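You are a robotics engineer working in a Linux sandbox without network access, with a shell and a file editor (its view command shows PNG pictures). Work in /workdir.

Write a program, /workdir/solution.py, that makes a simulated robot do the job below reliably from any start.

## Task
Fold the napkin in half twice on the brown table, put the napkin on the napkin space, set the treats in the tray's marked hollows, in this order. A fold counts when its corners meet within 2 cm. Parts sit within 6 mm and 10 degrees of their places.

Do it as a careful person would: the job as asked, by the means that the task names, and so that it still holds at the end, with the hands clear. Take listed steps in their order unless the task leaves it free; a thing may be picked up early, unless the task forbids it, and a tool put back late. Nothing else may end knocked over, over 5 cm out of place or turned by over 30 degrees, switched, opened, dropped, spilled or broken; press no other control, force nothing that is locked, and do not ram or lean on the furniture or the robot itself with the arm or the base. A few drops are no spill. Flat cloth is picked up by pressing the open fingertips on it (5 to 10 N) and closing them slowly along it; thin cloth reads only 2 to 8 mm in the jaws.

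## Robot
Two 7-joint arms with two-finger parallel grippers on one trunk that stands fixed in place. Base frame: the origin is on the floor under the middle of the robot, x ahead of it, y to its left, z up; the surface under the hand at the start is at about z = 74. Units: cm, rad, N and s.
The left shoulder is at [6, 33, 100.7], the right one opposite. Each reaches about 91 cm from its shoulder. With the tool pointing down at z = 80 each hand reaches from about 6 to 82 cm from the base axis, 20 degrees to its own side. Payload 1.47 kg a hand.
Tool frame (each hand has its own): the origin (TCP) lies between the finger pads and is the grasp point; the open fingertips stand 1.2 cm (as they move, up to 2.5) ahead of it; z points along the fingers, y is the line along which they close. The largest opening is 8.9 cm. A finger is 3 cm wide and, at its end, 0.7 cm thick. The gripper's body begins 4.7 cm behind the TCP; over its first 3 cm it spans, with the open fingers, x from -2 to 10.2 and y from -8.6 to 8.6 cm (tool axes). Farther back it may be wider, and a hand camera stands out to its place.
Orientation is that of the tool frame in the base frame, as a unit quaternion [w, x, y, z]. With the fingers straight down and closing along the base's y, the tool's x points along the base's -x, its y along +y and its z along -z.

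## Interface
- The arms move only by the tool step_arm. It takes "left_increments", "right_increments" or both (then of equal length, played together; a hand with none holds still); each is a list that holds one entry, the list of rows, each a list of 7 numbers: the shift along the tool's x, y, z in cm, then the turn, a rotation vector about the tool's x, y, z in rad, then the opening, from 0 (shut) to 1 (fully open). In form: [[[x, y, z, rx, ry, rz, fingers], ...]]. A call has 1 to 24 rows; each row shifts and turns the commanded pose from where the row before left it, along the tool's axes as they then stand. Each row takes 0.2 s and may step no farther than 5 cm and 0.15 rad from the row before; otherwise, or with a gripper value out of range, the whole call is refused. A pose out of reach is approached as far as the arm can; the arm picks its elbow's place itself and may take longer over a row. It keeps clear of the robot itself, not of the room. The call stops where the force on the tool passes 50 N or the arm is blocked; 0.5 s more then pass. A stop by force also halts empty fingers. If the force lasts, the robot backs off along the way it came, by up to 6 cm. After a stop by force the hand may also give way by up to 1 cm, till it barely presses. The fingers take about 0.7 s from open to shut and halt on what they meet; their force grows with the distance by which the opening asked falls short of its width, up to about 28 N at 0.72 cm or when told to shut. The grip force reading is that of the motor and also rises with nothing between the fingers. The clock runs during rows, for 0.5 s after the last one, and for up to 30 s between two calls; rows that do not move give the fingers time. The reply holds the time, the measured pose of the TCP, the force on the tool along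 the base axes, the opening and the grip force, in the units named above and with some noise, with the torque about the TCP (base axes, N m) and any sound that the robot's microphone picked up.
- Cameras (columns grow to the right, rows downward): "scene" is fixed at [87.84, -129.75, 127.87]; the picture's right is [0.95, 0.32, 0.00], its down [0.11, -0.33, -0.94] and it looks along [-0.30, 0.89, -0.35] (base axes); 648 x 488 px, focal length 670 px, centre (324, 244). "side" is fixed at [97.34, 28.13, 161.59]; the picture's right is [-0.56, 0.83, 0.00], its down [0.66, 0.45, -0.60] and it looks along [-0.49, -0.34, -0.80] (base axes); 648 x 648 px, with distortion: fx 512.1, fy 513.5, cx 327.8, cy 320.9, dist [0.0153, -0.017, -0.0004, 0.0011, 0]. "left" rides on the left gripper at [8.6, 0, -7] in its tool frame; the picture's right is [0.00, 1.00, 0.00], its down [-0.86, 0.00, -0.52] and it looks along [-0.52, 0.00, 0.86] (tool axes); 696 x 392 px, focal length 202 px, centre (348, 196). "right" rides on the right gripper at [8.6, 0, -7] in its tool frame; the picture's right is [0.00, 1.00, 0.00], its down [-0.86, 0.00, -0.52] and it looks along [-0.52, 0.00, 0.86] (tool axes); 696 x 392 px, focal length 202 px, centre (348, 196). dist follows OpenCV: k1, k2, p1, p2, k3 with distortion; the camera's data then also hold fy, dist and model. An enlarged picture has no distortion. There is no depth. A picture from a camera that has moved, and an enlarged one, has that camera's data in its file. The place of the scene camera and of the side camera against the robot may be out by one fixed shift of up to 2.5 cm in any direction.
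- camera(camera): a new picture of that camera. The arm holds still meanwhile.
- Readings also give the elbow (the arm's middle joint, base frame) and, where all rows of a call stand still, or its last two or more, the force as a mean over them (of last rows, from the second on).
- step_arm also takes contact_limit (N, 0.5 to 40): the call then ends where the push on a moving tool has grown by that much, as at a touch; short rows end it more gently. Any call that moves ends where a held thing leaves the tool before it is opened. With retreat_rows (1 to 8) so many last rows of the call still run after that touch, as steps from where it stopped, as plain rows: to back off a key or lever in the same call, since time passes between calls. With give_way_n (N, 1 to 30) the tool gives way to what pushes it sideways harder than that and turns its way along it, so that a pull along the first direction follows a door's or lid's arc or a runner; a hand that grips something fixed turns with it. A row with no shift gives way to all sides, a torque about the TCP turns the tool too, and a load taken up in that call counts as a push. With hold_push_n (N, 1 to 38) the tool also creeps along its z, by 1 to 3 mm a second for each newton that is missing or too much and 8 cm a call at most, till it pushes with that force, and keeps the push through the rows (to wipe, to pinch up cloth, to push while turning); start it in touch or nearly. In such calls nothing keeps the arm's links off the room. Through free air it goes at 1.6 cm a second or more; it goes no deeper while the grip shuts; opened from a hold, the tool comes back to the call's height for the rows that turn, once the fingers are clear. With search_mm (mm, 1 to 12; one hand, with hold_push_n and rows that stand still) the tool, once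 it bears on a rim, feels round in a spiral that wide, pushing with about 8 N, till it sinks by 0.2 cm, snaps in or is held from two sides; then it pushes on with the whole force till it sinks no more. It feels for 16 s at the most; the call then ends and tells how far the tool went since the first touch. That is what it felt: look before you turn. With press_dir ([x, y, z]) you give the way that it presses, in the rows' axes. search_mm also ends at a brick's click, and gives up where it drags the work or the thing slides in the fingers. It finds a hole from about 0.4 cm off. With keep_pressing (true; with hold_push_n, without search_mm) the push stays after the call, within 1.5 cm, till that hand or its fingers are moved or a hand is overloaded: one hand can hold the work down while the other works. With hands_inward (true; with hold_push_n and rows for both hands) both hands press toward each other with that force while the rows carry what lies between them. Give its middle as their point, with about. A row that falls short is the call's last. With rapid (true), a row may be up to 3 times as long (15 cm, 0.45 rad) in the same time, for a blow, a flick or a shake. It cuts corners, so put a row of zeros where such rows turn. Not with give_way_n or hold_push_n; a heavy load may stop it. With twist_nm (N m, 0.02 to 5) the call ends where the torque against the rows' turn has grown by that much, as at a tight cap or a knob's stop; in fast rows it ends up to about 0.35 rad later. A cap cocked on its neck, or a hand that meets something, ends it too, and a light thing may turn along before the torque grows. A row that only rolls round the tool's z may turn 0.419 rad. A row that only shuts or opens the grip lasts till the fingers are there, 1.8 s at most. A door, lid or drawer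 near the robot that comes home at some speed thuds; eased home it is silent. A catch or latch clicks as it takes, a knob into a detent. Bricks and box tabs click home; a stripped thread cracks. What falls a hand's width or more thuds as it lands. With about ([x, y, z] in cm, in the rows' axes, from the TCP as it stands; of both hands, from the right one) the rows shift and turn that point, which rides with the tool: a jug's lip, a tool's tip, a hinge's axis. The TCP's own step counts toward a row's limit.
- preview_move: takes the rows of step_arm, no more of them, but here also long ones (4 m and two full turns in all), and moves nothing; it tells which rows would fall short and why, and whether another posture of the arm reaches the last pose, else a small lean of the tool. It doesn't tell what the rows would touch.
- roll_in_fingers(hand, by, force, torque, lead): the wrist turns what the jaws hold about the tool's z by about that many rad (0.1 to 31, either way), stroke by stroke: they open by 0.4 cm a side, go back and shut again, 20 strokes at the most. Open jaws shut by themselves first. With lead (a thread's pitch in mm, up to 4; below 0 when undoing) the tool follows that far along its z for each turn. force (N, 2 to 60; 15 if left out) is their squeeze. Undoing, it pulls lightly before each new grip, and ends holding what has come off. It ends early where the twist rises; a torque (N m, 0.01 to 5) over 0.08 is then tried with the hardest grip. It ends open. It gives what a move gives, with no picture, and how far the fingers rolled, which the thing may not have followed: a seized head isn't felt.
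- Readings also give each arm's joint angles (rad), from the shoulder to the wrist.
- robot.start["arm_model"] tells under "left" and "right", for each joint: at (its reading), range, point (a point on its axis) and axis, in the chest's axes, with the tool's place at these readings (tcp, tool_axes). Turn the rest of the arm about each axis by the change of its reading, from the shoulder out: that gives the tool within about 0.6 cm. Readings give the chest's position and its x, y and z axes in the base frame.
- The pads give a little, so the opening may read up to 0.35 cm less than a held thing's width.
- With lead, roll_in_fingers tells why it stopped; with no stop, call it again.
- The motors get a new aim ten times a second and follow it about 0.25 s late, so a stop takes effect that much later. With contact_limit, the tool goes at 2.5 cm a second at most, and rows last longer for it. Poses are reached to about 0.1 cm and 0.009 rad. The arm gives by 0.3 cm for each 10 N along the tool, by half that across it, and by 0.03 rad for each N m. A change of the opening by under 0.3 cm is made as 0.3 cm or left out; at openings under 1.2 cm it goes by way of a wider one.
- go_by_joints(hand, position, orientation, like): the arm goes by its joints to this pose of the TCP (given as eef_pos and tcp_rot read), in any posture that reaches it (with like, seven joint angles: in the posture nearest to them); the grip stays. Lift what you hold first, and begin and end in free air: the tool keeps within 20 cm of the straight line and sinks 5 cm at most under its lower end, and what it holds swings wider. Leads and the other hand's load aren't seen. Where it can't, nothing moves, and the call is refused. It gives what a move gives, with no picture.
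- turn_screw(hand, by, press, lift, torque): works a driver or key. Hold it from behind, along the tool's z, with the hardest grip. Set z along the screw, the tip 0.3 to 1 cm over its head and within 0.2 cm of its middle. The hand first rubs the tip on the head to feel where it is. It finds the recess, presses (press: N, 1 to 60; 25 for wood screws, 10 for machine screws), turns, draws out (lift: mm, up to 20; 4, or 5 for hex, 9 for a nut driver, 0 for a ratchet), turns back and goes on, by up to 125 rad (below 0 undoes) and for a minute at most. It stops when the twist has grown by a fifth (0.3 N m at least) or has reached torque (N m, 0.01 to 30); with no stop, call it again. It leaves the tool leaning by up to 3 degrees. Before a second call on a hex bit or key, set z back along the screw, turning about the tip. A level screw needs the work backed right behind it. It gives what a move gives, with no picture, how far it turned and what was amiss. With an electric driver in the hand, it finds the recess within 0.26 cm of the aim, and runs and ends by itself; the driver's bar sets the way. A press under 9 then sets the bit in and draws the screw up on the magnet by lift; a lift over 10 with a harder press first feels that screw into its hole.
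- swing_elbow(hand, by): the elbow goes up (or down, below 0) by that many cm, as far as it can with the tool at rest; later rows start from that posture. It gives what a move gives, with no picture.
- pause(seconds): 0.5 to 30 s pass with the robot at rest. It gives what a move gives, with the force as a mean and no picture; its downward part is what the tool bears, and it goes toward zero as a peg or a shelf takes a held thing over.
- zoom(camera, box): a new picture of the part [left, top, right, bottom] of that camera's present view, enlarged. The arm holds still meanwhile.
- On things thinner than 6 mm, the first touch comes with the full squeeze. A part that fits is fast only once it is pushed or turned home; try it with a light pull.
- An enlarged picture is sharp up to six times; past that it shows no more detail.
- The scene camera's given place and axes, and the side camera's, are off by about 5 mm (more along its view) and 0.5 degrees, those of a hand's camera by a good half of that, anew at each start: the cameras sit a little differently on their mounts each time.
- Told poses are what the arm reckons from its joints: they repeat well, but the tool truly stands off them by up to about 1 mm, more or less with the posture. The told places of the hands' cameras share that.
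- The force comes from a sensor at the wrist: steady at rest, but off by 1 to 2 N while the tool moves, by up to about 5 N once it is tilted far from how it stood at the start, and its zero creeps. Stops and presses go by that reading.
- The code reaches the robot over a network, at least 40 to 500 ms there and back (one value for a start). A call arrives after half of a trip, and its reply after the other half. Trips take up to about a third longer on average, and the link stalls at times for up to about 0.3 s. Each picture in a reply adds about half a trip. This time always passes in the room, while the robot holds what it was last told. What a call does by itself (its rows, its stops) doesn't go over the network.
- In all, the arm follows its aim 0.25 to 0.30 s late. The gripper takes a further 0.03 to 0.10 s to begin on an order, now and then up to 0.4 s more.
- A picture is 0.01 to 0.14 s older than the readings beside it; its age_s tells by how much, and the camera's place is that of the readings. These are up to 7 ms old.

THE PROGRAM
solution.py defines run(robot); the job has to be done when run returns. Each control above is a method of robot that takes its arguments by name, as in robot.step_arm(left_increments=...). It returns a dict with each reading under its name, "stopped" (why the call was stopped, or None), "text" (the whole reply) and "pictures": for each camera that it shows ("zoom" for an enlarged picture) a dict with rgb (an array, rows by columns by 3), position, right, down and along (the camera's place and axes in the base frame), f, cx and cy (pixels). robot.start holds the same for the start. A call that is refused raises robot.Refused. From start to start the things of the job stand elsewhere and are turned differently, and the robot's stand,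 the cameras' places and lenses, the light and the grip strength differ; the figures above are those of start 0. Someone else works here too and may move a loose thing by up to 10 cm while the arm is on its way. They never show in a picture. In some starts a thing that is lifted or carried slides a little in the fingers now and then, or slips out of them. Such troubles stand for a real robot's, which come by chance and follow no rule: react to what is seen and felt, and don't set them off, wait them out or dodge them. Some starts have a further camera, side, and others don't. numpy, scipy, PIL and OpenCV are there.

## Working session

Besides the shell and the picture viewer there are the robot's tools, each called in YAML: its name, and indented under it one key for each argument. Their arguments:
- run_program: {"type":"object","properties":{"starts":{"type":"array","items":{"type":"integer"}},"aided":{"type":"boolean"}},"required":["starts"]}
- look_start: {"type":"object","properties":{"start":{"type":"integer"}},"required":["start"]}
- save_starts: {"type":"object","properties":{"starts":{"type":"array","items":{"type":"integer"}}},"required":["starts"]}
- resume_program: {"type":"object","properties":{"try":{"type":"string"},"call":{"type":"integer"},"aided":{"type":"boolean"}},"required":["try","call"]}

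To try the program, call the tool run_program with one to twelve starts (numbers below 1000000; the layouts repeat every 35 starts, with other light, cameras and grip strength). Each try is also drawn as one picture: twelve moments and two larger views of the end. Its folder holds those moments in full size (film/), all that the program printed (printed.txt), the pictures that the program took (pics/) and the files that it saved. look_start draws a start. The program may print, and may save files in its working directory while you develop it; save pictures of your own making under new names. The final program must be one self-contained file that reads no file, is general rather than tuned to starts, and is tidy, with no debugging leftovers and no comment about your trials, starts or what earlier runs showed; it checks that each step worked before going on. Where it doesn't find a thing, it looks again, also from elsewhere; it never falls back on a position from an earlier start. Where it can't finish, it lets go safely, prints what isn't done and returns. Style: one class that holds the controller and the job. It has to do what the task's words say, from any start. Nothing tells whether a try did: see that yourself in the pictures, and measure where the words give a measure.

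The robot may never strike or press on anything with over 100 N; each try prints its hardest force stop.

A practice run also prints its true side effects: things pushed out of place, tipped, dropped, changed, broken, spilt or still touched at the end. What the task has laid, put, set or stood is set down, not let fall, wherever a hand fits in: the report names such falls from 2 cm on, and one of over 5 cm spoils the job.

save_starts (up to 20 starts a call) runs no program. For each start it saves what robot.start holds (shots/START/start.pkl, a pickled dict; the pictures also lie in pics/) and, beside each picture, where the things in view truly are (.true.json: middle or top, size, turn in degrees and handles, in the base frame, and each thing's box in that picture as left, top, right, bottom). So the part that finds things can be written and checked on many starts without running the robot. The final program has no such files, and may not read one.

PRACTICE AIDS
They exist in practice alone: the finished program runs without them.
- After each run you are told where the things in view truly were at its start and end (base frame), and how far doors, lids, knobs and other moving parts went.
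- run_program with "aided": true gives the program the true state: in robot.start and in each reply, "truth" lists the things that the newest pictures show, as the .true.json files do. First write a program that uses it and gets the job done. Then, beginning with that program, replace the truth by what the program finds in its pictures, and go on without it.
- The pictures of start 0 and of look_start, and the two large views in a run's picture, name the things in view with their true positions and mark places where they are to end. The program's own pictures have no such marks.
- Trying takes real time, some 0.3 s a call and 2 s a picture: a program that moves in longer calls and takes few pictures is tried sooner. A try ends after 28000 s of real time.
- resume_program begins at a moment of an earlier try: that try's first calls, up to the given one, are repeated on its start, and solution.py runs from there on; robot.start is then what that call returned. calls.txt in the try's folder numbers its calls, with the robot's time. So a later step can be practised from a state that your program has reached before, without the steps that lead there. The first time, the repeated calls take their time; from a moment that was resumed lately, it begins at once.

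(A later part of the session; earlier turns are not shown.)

View /workdir/v/m.png

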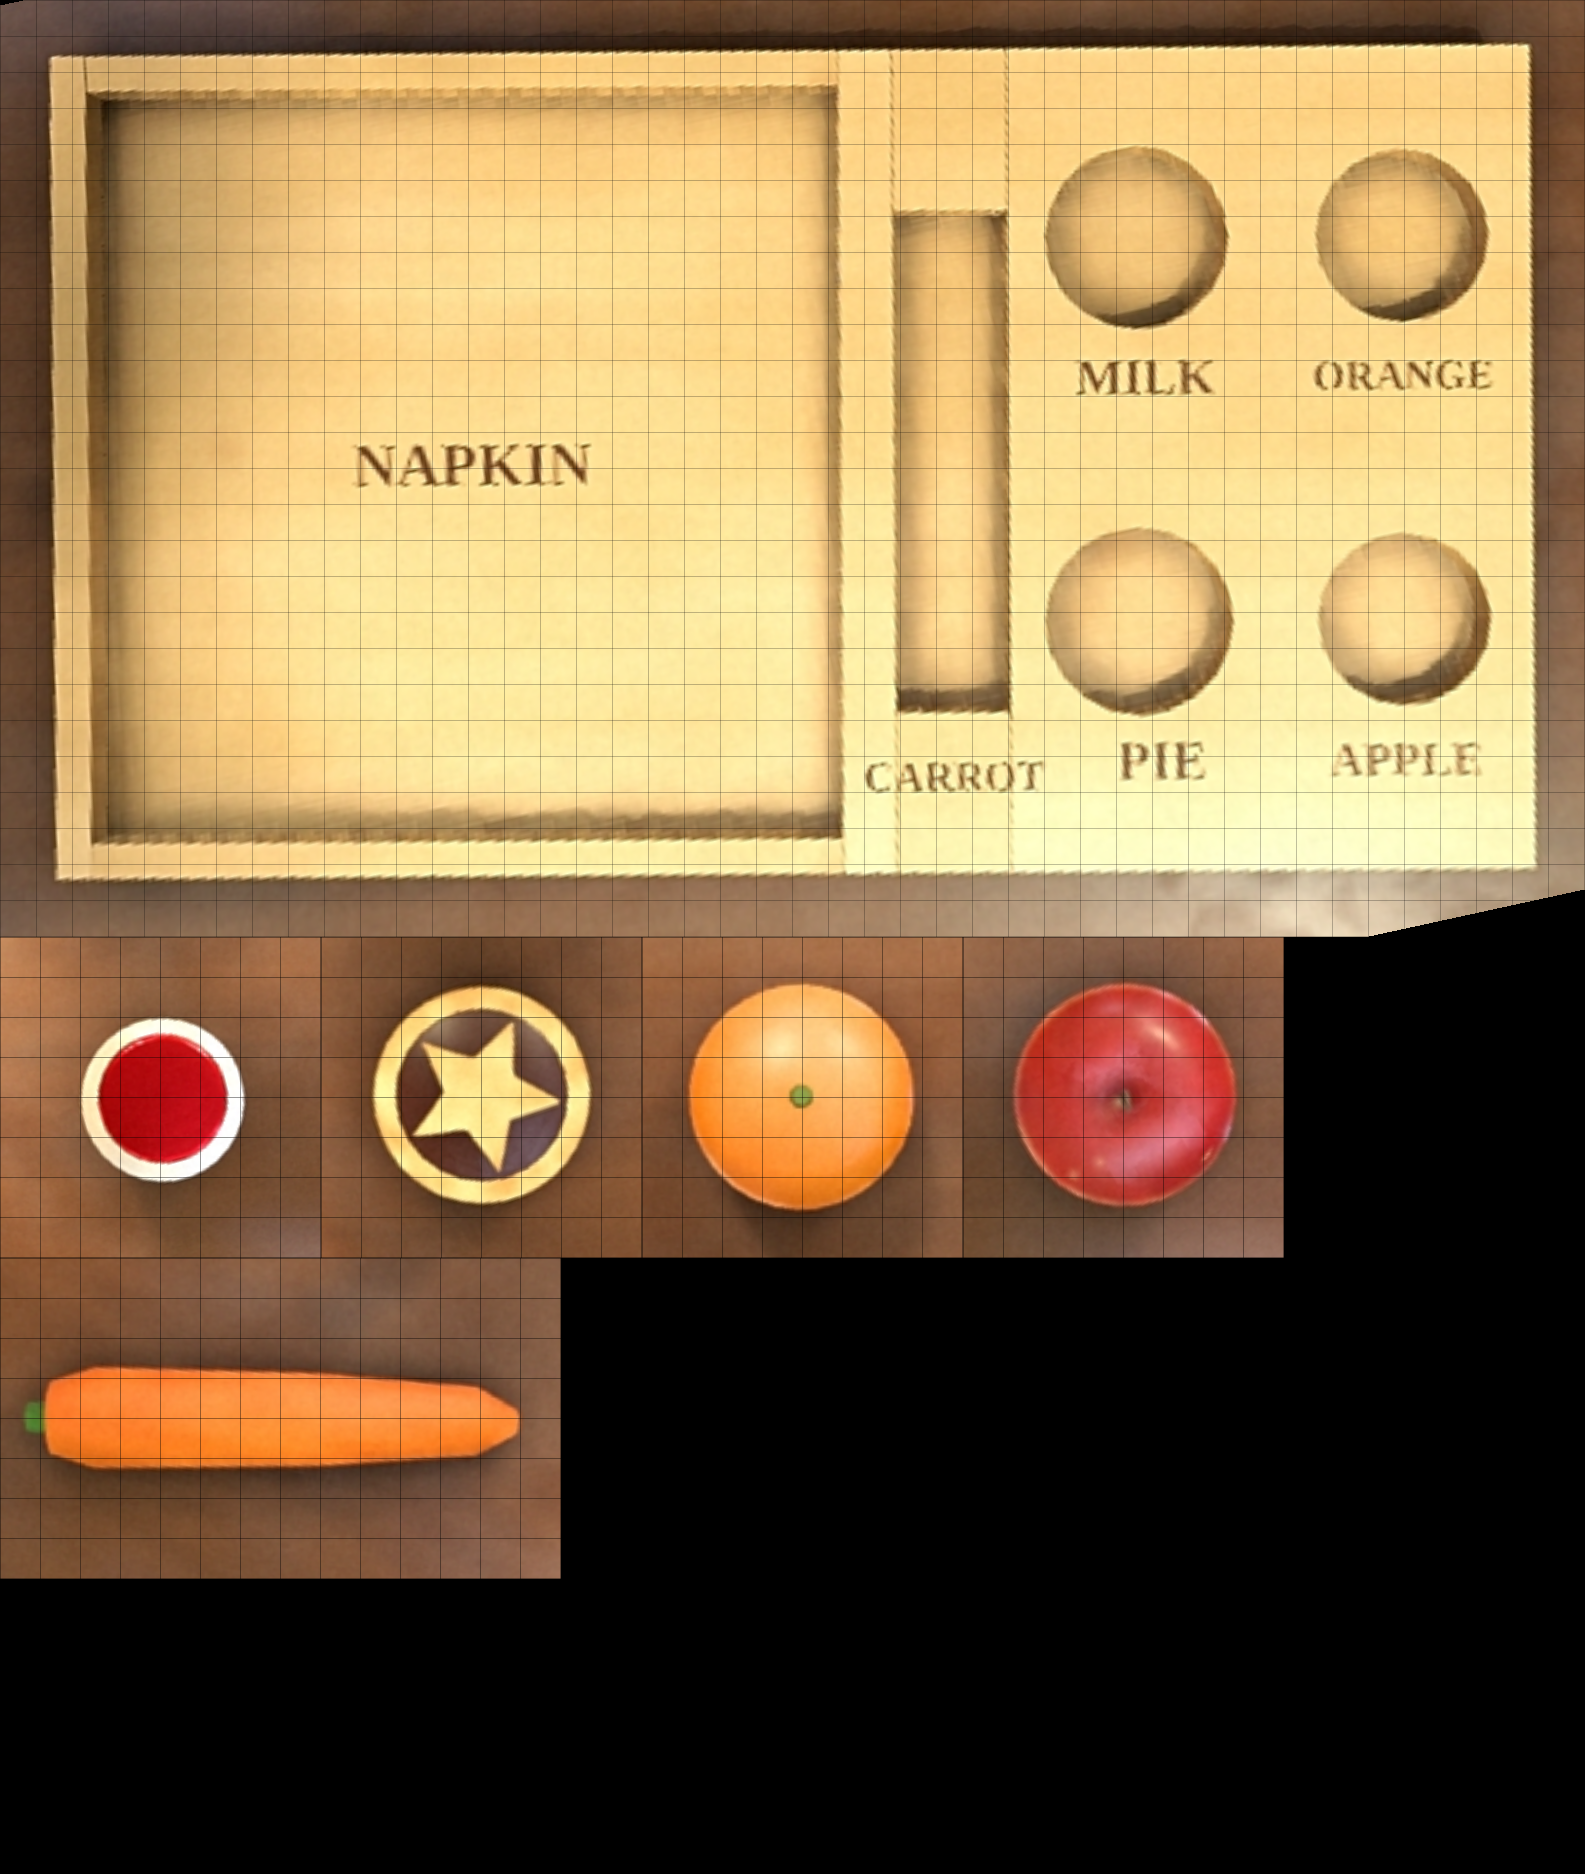

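```bash
cd /workdir && ls && wc -l src/* exp/* && cat build.py
```

```text
__pycache__
ana.py
build.py
core.py
counter.txt
data.py
dev.py
exp
kin.py
mont.py
mounts.pkl
pics
prep.py
runs
shots
solution.py
src
start0
t1.py
t2.py
t3.py
t4.py
t5.py
tools_truth.py
v
  165 src/a_head.py
  118 src/b_motion.py
   68 src/c_camera.py
   50 src/d_napkin_vision.py
   91 src/e_thing_vision.py
   56 src/f_survey.py
  173 src/h_treats.py
   26 exp/collect.py
   53 exp/devbase.py
   10 exp/treats.py
  810 total
import sys,glob
core=''.join(open(f).read() for f in sorted(glob.glob('/workdir/src/*.py')))
open('/workdir/core.py','w').write(core)
tail=open('/workdir/exp/devbase.py').read()+open(sys.argv[1]).read() if len(sys.argv)>1 else ''
open('/workdir/solution.py','w').write(core+tail)
```

```bash
cd /workdir && cat src/a_head.py src/b_motion.py
```

```text
"""Fold a napkin twice, lay it on its space in the tray, then set the treats in their hollows."""
import itertools
from collections import namedtuple

import cv2
import numpy as np
from scipy import ndimage, optimize
from scipy.spatial.transform import Rotation

HANDS = ('left', 'right')
UP = np.array([0., 0., 1.])
TABLE = 74.0
FULL_OPENING = 8.89
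CAMERA_IN_TOOL = np.array([8.6, 0., -7.])
CLEAR_RAY = np.array([-0.24, 0., 0.97])  # middle of the view that the fingers leave free (tool axes)
REST_POSTURE = np.array([0., 0., 0., 2., 0., 1., 0.])
MOUNT_ERROR = np.array([0.25, 0.25, 0.3, 0.005, 0.005, 0.005])  # usual shift and turn of a hand camera

NAPKIN, PITCH, BAND = 32.0, 6.4, 1.8  # side, and spacing and width of its green bands


class Failed(Exception):
    """A step could not be done."""


def heading(degrees):
    return np.array([np.cos(np.radians(degrees)), np.sin(np.radians(degrees)), 0.])


def bearing(v):
    return np.degrees(np.arctan2(v[1], v[0]))


def wrap(degrees, period=360.):
    return (degrees + period / 2) % period - period / 2


def at(point, z):
    return np.array([point[0], point[1], z], float)


def apart(a, b):
    return np.hypot(a[0] - b[0], a[1] - b[1])


def turn(axis, degrees):
    return Rotation.from_rotvec(np.asarray(axis) * np.radians(degrees)).as_matrix()


def leaning(toward, degrees):
    """Rotation that tips the hand's body toward a bearing."""
    return turn(heading(toward + 90), degrees)


def pointing_down(camera_side):
    """Tool axes with the fingers straight down and the camera on the given bearing."""
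    return np.stack([heading(camera_side), heading(camera_side - 90), -UP], axis=1)


def tip_ahead(opening):
    """How far the fingertips stand ahead of the TCP."""
    return np.interp(opening, [0, 3, 4.5, 6, 7, 8, 8.9], [2.5, 2.47, 2.36, 2.15, 1.9, 1.6, 1.2])


def redness(rgb):
    return (rgb[..., 0] - rgb[..., 1]) / (rgb[..., 0] + rgb[..., 1] + 20)


def plaid(along, across):
    """The napkin's redness at these distances from a crossing of its bands."""
    band = [np.clip(0.5 + 5 * (BAND / 2 - np.abs(wrap(d, PITCH))), 0, 1) for d in (along[:, None], across[None, :])]
    return (0.6 - np.maximum(*band)).astype(np.float32)


def best_match(image, template):
    """Correlation of the template's best fit and the (row, column) of its middle there."""
    scores = cv2.matchTemplate(np.nan_to_num(image, nan=0.15), template, cv2.TM_CCOEFF_NORMED)
    row, column = np.unravel_index(scores.argmax(), scores.shape)
    scores = np.pad(scores, 1, mode='reflect')
    lines = scores[row:row + 3, column + 1], scores[row + 1, column:column + 3]
    fraction = [0.5 * (a - c) / min(a - 2 * b + c, -1e-6) for a, b, c in lines]
    return scores.max(), np.array([row, column]) + fraction + (np.array(template.shape) - 1) / 2


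def place_of(places, index):
    return places[0, 0] + index[0] * (places[1, 0] - places[0, 0]) + index[1] * (places[0, 1] - places[0, 0])


def brightness(rgb):
    return np.log(rgb[..., 1] + rgb[..., 2] + 40)


def warmth(rgb):
    return np.log(np.maximum(rgb[..., 0] - rgb[..., 2], 0) + 40)


def ring(radius, sign=1, centre=(0, 0)):
    """Outline rows (x, y, nx, ny); the normals point inward for sign 1."""
    out = np.array([heading(a)[:2] for a in np.arange(0, 360, 10)])
    return np.c_[centre + radius * out, -sign * out]


def polygon(corners, sign=1):
    """Outline rows of a counter-clockwise polygon."""
    rows = []
    for a, b in zip(np.array(corners, float), np.roll(corners, -1, axis=0)):
        length = np.linalg.norm(b - a)
        normal = sign * np.array([a[1] - b[1], b[0] - a[0]]) / length
        count = int(np.ceil(length / 0.6))
        rows += [np.r_[a + (b - a) * (n + 0.5) / count, normal] for n in range(count)]
    return np.array(rows)


def rectangle(length, width, sign=1, centre=(0, 0)):
    return polygon(np.array([(-1, -1), (1, -1), (1, 1), (-1, 1)]) * [length / 2, width / 2] + centre, sign)


def placed(local, centre, angle):
    """Points given along and to the left of a bearing, in the base frame."""
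    local = np.asarray(local, float)
    return centre + local[..., :1] * heading(angle) + local[..., 1:2] * heading(angle + 90)


# level: height of the outline seen from above; hollow: its place on the tray; tint: green's share between blue and red
Treat = namedtuple('Treat', 'outline level feature least tint width height grip hollow')
CARROT_SIDE = [(-5.8, 0.9), (-4.6, 1.26), (1.2, 1.15), (4.95, 0.85), (5.9, 0.28)]
CARROT = polygon([(x, -y) for x, y in CARROT_SIDE] + CARROT_SIDE[::-1])
TREATS = {
    'carrot': Treat(CARROT, 1.1, warmth, 0.7, (0.2, 0.6), 2.3, 2.5, 0.2, (4.43, 0.)),
    'pie': Treat(np.r_[ring(2.72), ring(2.13, -1)], 2.7, brightness, 0.55, None, 5.5, 2.9, 1.25, (9.62, -4.5)),
    'apple': Treat(ring(2.77), 2.6, redness, 0.5, (-0.6, 0.18), 5.5, 4.8, 1.3, (17.03, -4.5)),
    'orange': Treat(ring(2.8), 2.2, warmth, 0.6, (0.2, 0.8), 5.6, 4.4, 1.25, (17.03, 6.2)),
    'milk': Treat(ring(1.62), 10.2, redness, 0.6, (-0.6, 0.18), 4.8, 10.4, 4.0, (9.62, 6.2)),
}
TRAY_TOP, TRAY_FLOOR, TRAY_SIZE, NAPKIN_SPACE = TABLE + 1.8, TABLE + 0.8, (41.3, 23.0), (-9.15, 0.)
TRAY = np.concatenate([rectangle(*TRAY_SIZE), rectangle(20.85, 20.85, -1, NAPKIN_SPACE),
                       rectangle(3.2, 14, -1, TREATS['carrot'].hollow)]
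                      + [ring(radius, -1, TREATS[name].hollow)
                         for name, radius in (('pie', 2.6), ('apple', 2.4), ('orange', 2.4), ('milk', 2.55))])



def in_hand_boxes(opening):
    """The room that a hand takes, as (lowest, highest) corners in the tool's axes."""
    return np.array([((-1.5, -opening / 2 - 1.0, -1), (1.5, opening / 2 + 1.0, 2.5)),
                     ((-2, -opening / 2 - 2.5, -4), (2, opening / 2 + 2.5, -1)),
                     ((-2, -8.6, -11), (2, 8.6, -4)),
                     ((2, -3, -13), (10.5, 3, -4.7)),
                     ((-4.5, -6.5, -26), (4.5, 6.5, -7.7))])


def surface(name, centre, angle):
    """Points on the sides and top of a treat whose outline lies at this place."""
    treat = TREATS[name]
    sections = {'milk': [(1.48, 2), (1.48, 4), (1.48, 6), (1.15, 8), (1, 10.4)]}.get(
        name, [(1, treat.level), (0.6, treat.height)])
    return np.concatenate([placed(size * treat.outline[::2, :2], centre + (z - treat.level) * UP, angle)
                           for size, z in sections])


def clearance(position, axes, opening, obstacles):
    local = ((obstacles - position) @ axes)[:, None]
    low, high = in_hand_boxes(opening).transpose(1, 0, 2)
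    return np.linalg.norm(np.maximum(np.maximum(low - local, local - high), 0), axis=2).min(initial=99)


class TreatTrayJob:
    def __init__(self, robot):
        self.robot = robot
        self.now = robot.start
        self.chest = np.array(robot.start['chest position'], float)
        self.opening = {h: min(FULL_OPENING, robot.start[h + '_grip_width']) for h in HANDS}
        self.mount = {h: np.zeros(6) for h in HANDS}
        self.tray = None
        self.treats, self.certainty, self.seated = {}, {}, set()

    # ---------------------------------------------------------------- arms

    def call(self, control, **arguments):
        reply = getattr(self.robot, control)(**arguments)
        if 'left_eef_pos' in reply:
            self.now = reply
        return reply

    def pose(self, hand):
        w, x, y, z = self.now[hand + '_tcp_rot']
        return np.array(self.now[hand + '_eef_pos'], float), Rotation.from_quat([x, y, z, w]).as_matrix()

    def width(self, hand):
        return self.now[hand + '_grip_width']

    def shoulder(self, hand):
        return self.chest + self.robot.start['arm_model'][hand]['point'][0]

    def outward(self, hand, point):
        return bearing(point - self.shoulder(hand))

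    def spare_reach(self, hand, position, axes):
        """Length left in the arm at this pose, below zero when it is out of reach."""
        span = position - 24.7 * axes[:, 2] - self.shoulder(hand)
        along = span @ axes[:, 2]
        return 64.9 - np.hypot(along, np.sqrt(span @ span - along ** 2) - 7.6)

    def can_reach(self, hand, position, axes, spare=1.):
        wrist = position - 24.7 * axes[:, 2]
        return self.spare_reach(hand, position, axes) > spare and apart(wrist, self.shoulder(hand)) > 27

    def posture(self, hand, position, axes):
        """Joint angles for a pose, with the elbow up and the wrist far from its limits."""
        model = self.robot.start['arm_model'][hand]
        points, directions = np.array(model['point']) + self.chest, np.array(model['axis'], float)
        low, high = np.array(model['range']).T
        angles = REST_POSTURE.copy()
        for step in range(80):
            rotation, shift, joints = np.eye(3), np.zeros(3), []
            for point, axis, change in zip(points, directions, angles - model['at']):
                joints.append((rotation @ point + shift, rotation @ axis))
                local = turn(axis, np.degrees(change))
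                shift, rotation = shift + rotation @ (point - local @ point), rotation @ local
            tcp = rotation @ (self.chest + model['tcp']) + shift
            twist = Rotation.from_matrix(axes @ np.array(model['tool_axes']) @ rotation.T).as_rotvec()
            error = np.r_[(position - tcp) / 30, twist]
            if step >= 40 and np.linalg.norm(error) < 2e-3:
                break
            jacobian = np.array([np.r_[np.cross(a, tcp - p) / 30, a] for p, a in joints]).T
            inverse = jacobian.T @ np.linalg.inv(jacobian @ jacobian.T + 1e-3 * np.eye(6))
            change = inverse @ error
            if step < 40:
                change += 0.3 * (np.eye(7) - inverse @ jacobian) @ (REST_POSTURE - angles)
            angles = np.clip(angles + change / max(1, np.abs(change).max() / 0.4), low + 0.08, high - 0.08)
        return angles

    def follow(self, waypoints, step=4.0, **options):
        """Move through waypoints {hand: (position, axes, opening or None)}; True if the last was reached."""
        last = {h: self.pose(h) for h in waypoints[0]}
        rows = {h: [] for h in last}
        for waypoint in waypoints:
            twists = {h: Rotation.from_matrix(last[h][1].T @ waypoint[h][1]).as_rotvec() for h in last}
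            count = int(np.ceil(max(max(np.linalg.norm(waypoint[h][0] - last[h][0]) / step,
                                        np.linalg.norm(twists[h]) / 0.14, 0.5) for h in last)))
            for hand, (position, axes, opening) in waypoint.items():
                if opening is not None:
                    self.opening[hand] = opening
                shift, frame = (position - last[hand][0]) / count, last[hand][1]
                for _ in range(count):
                    row = np.r_[frame.T @ shift, twists[hand] / count, self.opening[hand] / FULL_OPENING]
                    rows[hand].append(row.tolist())
                    frame = frame @ Rotation.from_rotvec(twists[hand] / count).as_matrix()
                last[hand] = position, axes
        for first in range(0, len(rows[hand]), 24):
            increments = {h + '_increments': [rows[h][first:first + 24]] for h in rows}
            if self.call('step_arm', **increments, **options)['stopped']:
                return False
        return all(self.is_at(h, *last[h]) for h in last)

    def is_at(self, hand, position, axes):
        here, frame = self.pose(hand)
        return np.linalg.norm(here - position) < 0.6 and Rotation.from_matrix(frame.T @ axes).magnitude() < 0.05

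    def move(self, hand, position, axes=None, opening=None, **options):
        axes = self.pose(hand)[1] if axes is None else axes
        return self.follow([{hand: (position, axes, opening)}], **options)

    def travel(self, hand, position, axes, opening=None):
        """Bring an empty hand to a pose in free air, in a good posture."""
        here, frame = self.pose(hand)
        if here[2] < TABLE + 19:
            self.move(hand, at(here, TABLE + 20))
        high = at(position, max(position[2], TABLE + 20))
        x, y, z, w = Rotation.from_matrix(axes).as_quat().tolist()
        try:
            self.call('go_by_joints', hand=hand, position=high.tolist(), orientation=[w, x, y, z],
                      like=self.posture(hand, high, axes).tolist())
        except self.robot.Refused:
            self.move(hand, high, axes)
        if opening is None and self.is_at(hand, position, axes):
            return True
        return self.follow([{hand: (high, axes, opening)}, {hand: (position, axes, None)}])

    def park(self, hand):
        side = 1 if hand == 'left' else -1
        self.travel(hand, self.shoulder(hand) + [36, 14 * side, 10], pointing_down(20 * side), FULL_OPENING)
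```

```bash
cd /workdir && cat src/c_camera.py src/d_napkin_vision.py src/e_thing_vision.py
```

```text
    # ------------------------------------------------------------- cameras

    def projection(self, picture, mount=None):
        """3 x 4 camera matrix of a hand's picture, with the camera's mounting error taken out."""
        mount = self.mount[picture['hand']] if mount is None else mount
        told = np.array([picture['right'], picture['down'], picture['along']])
        axes = Rotation.from_rotvec(mount[3:]).as_matrix() @ told
        lens = np.array([[picture['f'], 0, picture['cx'] - 0.5], [0, picture['f'], picture['cy'] - 0.5], [0, 0, 1]])
        return lens @ np.c_[axes, -axes @ (picture['position'] + told.T @ mount[:3])]

    def pixels(self, picture, points, mount=None):
        matrix = self.projection(picture, mount)
        seen = np.asarray(points) @ matrix[:, :3].T + matrix[:, 3]
        return seen[..., :2] / seen[..., 2:]

    def on_plane(self, picture, pixels, z):
        matrix = self.projection(picture)
        inverse = np.linalg.inv(matrix[:, :3])
        eye = -inverse @ matrix[:, 3]
        pixels = np.asarray(pixels, float)
        rays = np.concatenate([pixels, np.ones_like(pixels[..., :1])], axis=-1) @ inverse.T
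        return eye + rays * (z - eye[2]) / rays[..., 2:]

    def shoot(self, hand, target, radius):
        """Enlarged picture of a ball of this radius round the target, from where the hand is."""
        position, axes = self.pose(hand)
        corners = target + radius * np.array([heading(a) for a in range(0, 360, 30)])
        x, y, z = ((corners - position) @ axes - CAMERA_IN_TOOL).T
        depth = np.maximum(0.856 * z - 0.517 * x, 1)
        lens = self.robot.start['pictures'][hand]
        size = np.array(lens['rgb'].shape[1::-1])
        seen = lens['f'] * np.c_[y, -0.856 * x - 0.517 * z] / depth[:, None] + [lens['cx'], lens['cy']]
        low, high = np.clip(seen.min(0), 0, size), np.clip(seen.max(0), 0, size)
        extent = size * np.clip(np.max((high - low) / size), 1 / 6, 1)
        low = np.clip((low + high - extent) / 2, 0, size - extent)
        reply = self.call('zoom', camera=hand, box=np.r_[low, low + extent].round().astype(int).tolist())
        return dict(reply['pictures']['zoom'], hand=hand)

    def viewpoint(self, hand, target, distance, swing=0.):
        """Pose from which the camera sees the target; swing turns the camera round from the far side."""
        out = self.outward(hand, target)
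        overhead = leaning(out + swing + 180, 14) @ pointing_down(out + swing)
        for lean in range(0, 50, 4):
            axes = leaning(out + 180, lean) @ overhead
            position = target - axes @ (distance * CLEAR_RAY + CAMERA_IN_TOOL)
            if self.spare_reach(hand, position, axes) > 2:
                break
        return position, axes

    def look(self, hand, target, radius, distance, swing=0.):
        self.travel(hand, *self.viewpoint(hand, target, distance, swing))
        return self.shoot(hand, target, radius)

    def sample(self, picture, points, blur=0.):
        """Colours at a 2-D array of places, smoothed over about blur cm; NaN outside the picture."""
        image = picture['rgb'].astype(np.float32)
        sigma = blur * picture['f'] / np.linalg.norm(points.reshape(-1, 3).mean(0) - picture['position'])
        if sigma > 0.3:
            image = cv2.GaussianBlur(image, (0, 0), sigma)
        return cv2.remap(image, self.pixels(picture, points).astype(np.float32), None, cv2.INTER_LINEAR,
                         borderValue=(np.nan,) * 3)

    def top_view(self, picture, centre, angle, half, scale):
        """The picture laid flat on the centre's level: rows run along the bearing, columns to its left."""
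        along, across = (np.arange(-round(h * scale), round(h * scale) + 1) / scale for h in half)
        places = centre + along[:, None, None] * heading(angle) + across[None, :, None] * heading(angle + 90)
        return self.sample(picture, places, 0.4 / scale), places

    # ------------------------------------------------------ seeing the napkin

    def find_spread_napkin(self, picture, near, radius):
        """Middle and bearing of the open napkin, or None."""
        steps = np.arange(-17, 17.1, 0.4)
        template = plaid(steps, steps)
        template[np.abs(steps) > NAPKIN / 2] = template[:, np.abs(steps) > NAPKIN / 2] = 0.2
        fits = []
        for angle in np.arange(-45, 45, 2.):
            view, places = self.top_view(picture, at(near, TABLE), angle, (radius + 17,) * 2, 2.5)
            score, index = best_match(redness(view), template)
            fits.append((score, place_of(places, index), angle))
        score, middle, angle = max(fits, key=lambda fit: fit[0])
        return (middle, angle) if score > 0.55 else None

    def crossing(self, picture, near, angle, slack=1.3):
        """The crossing of two bands that lies near a place, on that place's level, or None."""
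        steps = np.arange(-2, 2.01, 0.1)
        view, places = self.top_view(picture, near, angle, (2 + slack,) * 2, 10)
        score, index = best_match(redness(view), plaid(steps, steps))
        found = place_of(places, index)
        whole = not np.isnan(view[tuple(slice(max(0, round(i) - 18), round(i) + 19) for i in index)]).any()
        return found if score > 0.7 and whole and np.abs(index / 10 - 2 - slack).max() < slack - 0.05 else None

    def calibrate(self, hand, pictures, middle, angle):
        """Find how a hand's camera truly sits on its mount, from several views of the plaid."""
        grid = np.array([middle + PITCH * (i * heading(angle) + k * heading(angle + 90))
                         for i in range(-2, 3) for k in range(-2, 3)])
        sightings = []
        for picture in pictures:
            found = [self.crossing(picture, place, angle) for place in grid]
            seen = [n for n, place in enumerate(found) if place is not None]
            if len(seen) >= 6:
                sightings.append((picture, seen, self.pixels(picture, [found[n] for n in seen])))

        def residuals(values):
            mount, offsets = values[:6] * MOUNT_ERROR, values[6:].reshape(-1, 3)
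            parts = [values[:6], (offsets / [20, 20, 0.05]).ravel()]
            for picture, seen, pixels in sightings:
                weight = np.linalg.norm(picture['position'] - middle) / picture['f'] / 0.03
                parts.append((self.pixels(picture, (grid + offsets)[seen], mount) - pixels).ravel() * weight)
            return np.concatenate(parts)

        fit = optimize.least_squares(residuals, np.zeros(6 + grid.size), method='lm')
        fit = optimize.least_squares(residuals, fit.x, loss='soft_l1', x_scale='jac', max_nfev=30)
        if len(sightings) < 3 or np.median(np.abs(fit.fun)) > 2 or np.abs(fit.x[:6]).max() > 5:
            return False
        self.mount[hand] = fit.x[:6] * MOUNT_ERROR
        return True

    # -------------------------------------------- seeing the tray and treats

    def candidates(self, picture, outline, feature, near, radius, angles):
        """Likely (score, centre, bearing) of an outline within a radius of a place, the best first."""
        scale = 3
        reach = int(np.ceil(np.linalg.norm(outline[:, :2], axis=1).max() * scale)) + 1
        view, places = self.top_view(picture, near, 0, (radius + reach / scale,) * 2, scale)
        slope = np.stack([ndimage.gaussian_filter(feature(view), 0.9, order=o, truncate=3) for o in ((1, 0), (0, 1))], -1)
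        slope = np.nan_to_num(slope / np.sqrt((slope ** 2).sum(-1, keepdims=True) + (0.15 / scale) ** 2))
        scores = []
        for angle in angles:
            kernel = np.zeros((2 * reach + 1, 2 * reach + 1, 2), np.float32)
            cells = np.round(placed(outline, 0, angle)[:, :2] * scale).astype(int) + reach
            np.add.at(kernel, tuple(cells.T), placed(outline[:, 2:], 0, angle)[:, :2] / len(outline))
            scores.append(cv2.matchTemplate(slope.astype(np.float32), kernel, cv2.TM_CCORR))
        best, turned = np.max(scores, axis=0), np.argmax(scores, axis=0)
        peaks = np.argwhere((best == ndimage.maximum_filter(best, 2 * scale + 1)) & (best > 0.25))
        found = [(best[r, c], places[r + reach, c + reach], angles[turned[r, c]]) for r, c in peaks]
        return sorted(found, key=lambda one: -one[0])[:40]

    def snap(self, picture, outline, feature, centre, angle):
        """Fit an outline to the edges near it; gives the share of it that is seen, the centre and the bearing."""
        leverage = outline[:, 0] * outline[:, 3] - outline[:, 1] * outline[:, 2]
        for span in (0.7, 0.4, 0.3):
            offsets = np.arange(-span, span + 0.01, 0.025)
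            normals = placed(outline[:, 2:], 0, angle)
            lines = placed(outline, centre, angle)[:, None] + offsets[:, None] * normals[:, None]
            rise = np.gradient(feature(self.sample(picture, lines, 0.06)), 0.025, axis=1)
            rise = ndimage.gaussian_filter1d(np.nan_to_num(rise), 2, axis=1)
            gaps, strength = offsets[rise.argmax(1)], np.clip(rise.max(1) / 0.6, 0, 1) ** 2
            effect = np.c_[normals[:, :2], leverage, np.ones(len(outline))]
            change, weight = np.zeros(4), strength
            for tolerance in (0.4, 0.2, 0.1, 0.07, 0.07):
                change = np.linalg.solve(effect.T * weight @ effect + 0.05 * np.eye(4), effect.T * weight @ gaps)
                weight = strength / (1 + ((gaps - effect @ change) / tolerance) ** 2)
            centre, angle = centre + at(change, 0), angle + np.degrees(change[2])
        seen = (np.abs(gaps - effect @ change) < 0.15) & (strength > 0.15)
        return seen.mean() * (abs(change[3]) < 0.2), centre, angle

    def find_tray(self, picture, near, radius):
        found = self.candidates(picture, TRAY, brightness, at(near, TRAY_TOP), radius, np.arange(0, 360, 2.))
        fits = [self.snap(picture, TRAY, brightness, centre, angle + flip)
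                for _, centre, angle in found[:2] for flip in (0, 180)]
        share, centre, angle = max(fits, key=lambda fit: fit[0], default=(0, None, None))
        return (centre, angle) if share > 0.55 else None

    def looks_like(self, picture, name, centre, angle):
        """Whether the colours within a found outline are those of the treat."""
        treat = TREATS[name]
        if name == 'pie':
            return True
        if name == 'milk':
            red, green, blue = self.sample(picture, placed(ring(2.2)[None], centre - 5.2 * UP, 0))[0].T
            if np.mean((blue > 0.6 * red) & (green > 0.75 * red) & (green > 80)) < 0.55:
                return False
        inside = placed(np.array([0.35, 0.55, 0.75])[:, None, None] * treat.outline[:, :2], centre, angle)
        red, green, blue = self.sample(picture, inside).T
        tint = (green - blue) / np.maximum(red - blue, 1)
        return np.mean((red > 2.2 * blue) & (treat.tint[0] < tint) & (tint < treat.tint[1])) > 0.55

    def find_treat(self, picture, name, near, radius, floor=TABLE):
        """Places (score, centre, bearing) where the treat may stand, the best first."""
        treat = TREATS[name]
        angles = np.arange(0, 360, 6.) if name == 'carrot' else [0.]
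        found = self.candidates(picture, treat.outline, treat.feature, at(near, floor + treat.level), radius, angles)
        return [one for one in found if one[0] > treat.least and self.looks_like(picture, name, *one[1:])]

    def measure_treat(self, picture, name, near, radius, floor=TABLE):
        """Exact (centre, bearing) of a treat in a picture from close above, or None."""
        treat = TREATS[name]
        for _, centre, angle in self.find_treat(picture, name, near, radius, floor)[:3]:
            share, centre, angle = self.snap(picture, treat.outline, treat.feature, centre, angle)
            if share > 0.6:
                return centre, angle
        return None

    def on_tray(self, point, margin=0.):
        centre, angle = self.tray
        return all(abs((point - centre) @ heading(angle + 90 * n)) < TRAY_SIZE[n] / 2 + margin for n in (0, 1))

    def note_treats(self, picture, near, napkin=None):
        """Enter the treats that a wide view shows on the bare table."""
        for name in set(TREATS) - self.seated:
            found = [one for one in self.find_treat(picture, name, near, 45) if not self.on_tray(one[1])]
            if napkin is not None:
                middle, angle = napkin
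                found = [one for one in found
                         if max(abs((one[1] - middle) @ heading(angle + side)) for side in (0, 90)) > NAPKIN / 2]
            if found and found[0][0] > self.certainty.get(name, 0):
                self.certainty[name], self.treats[name] = found[0][0], found[0][1:]
```

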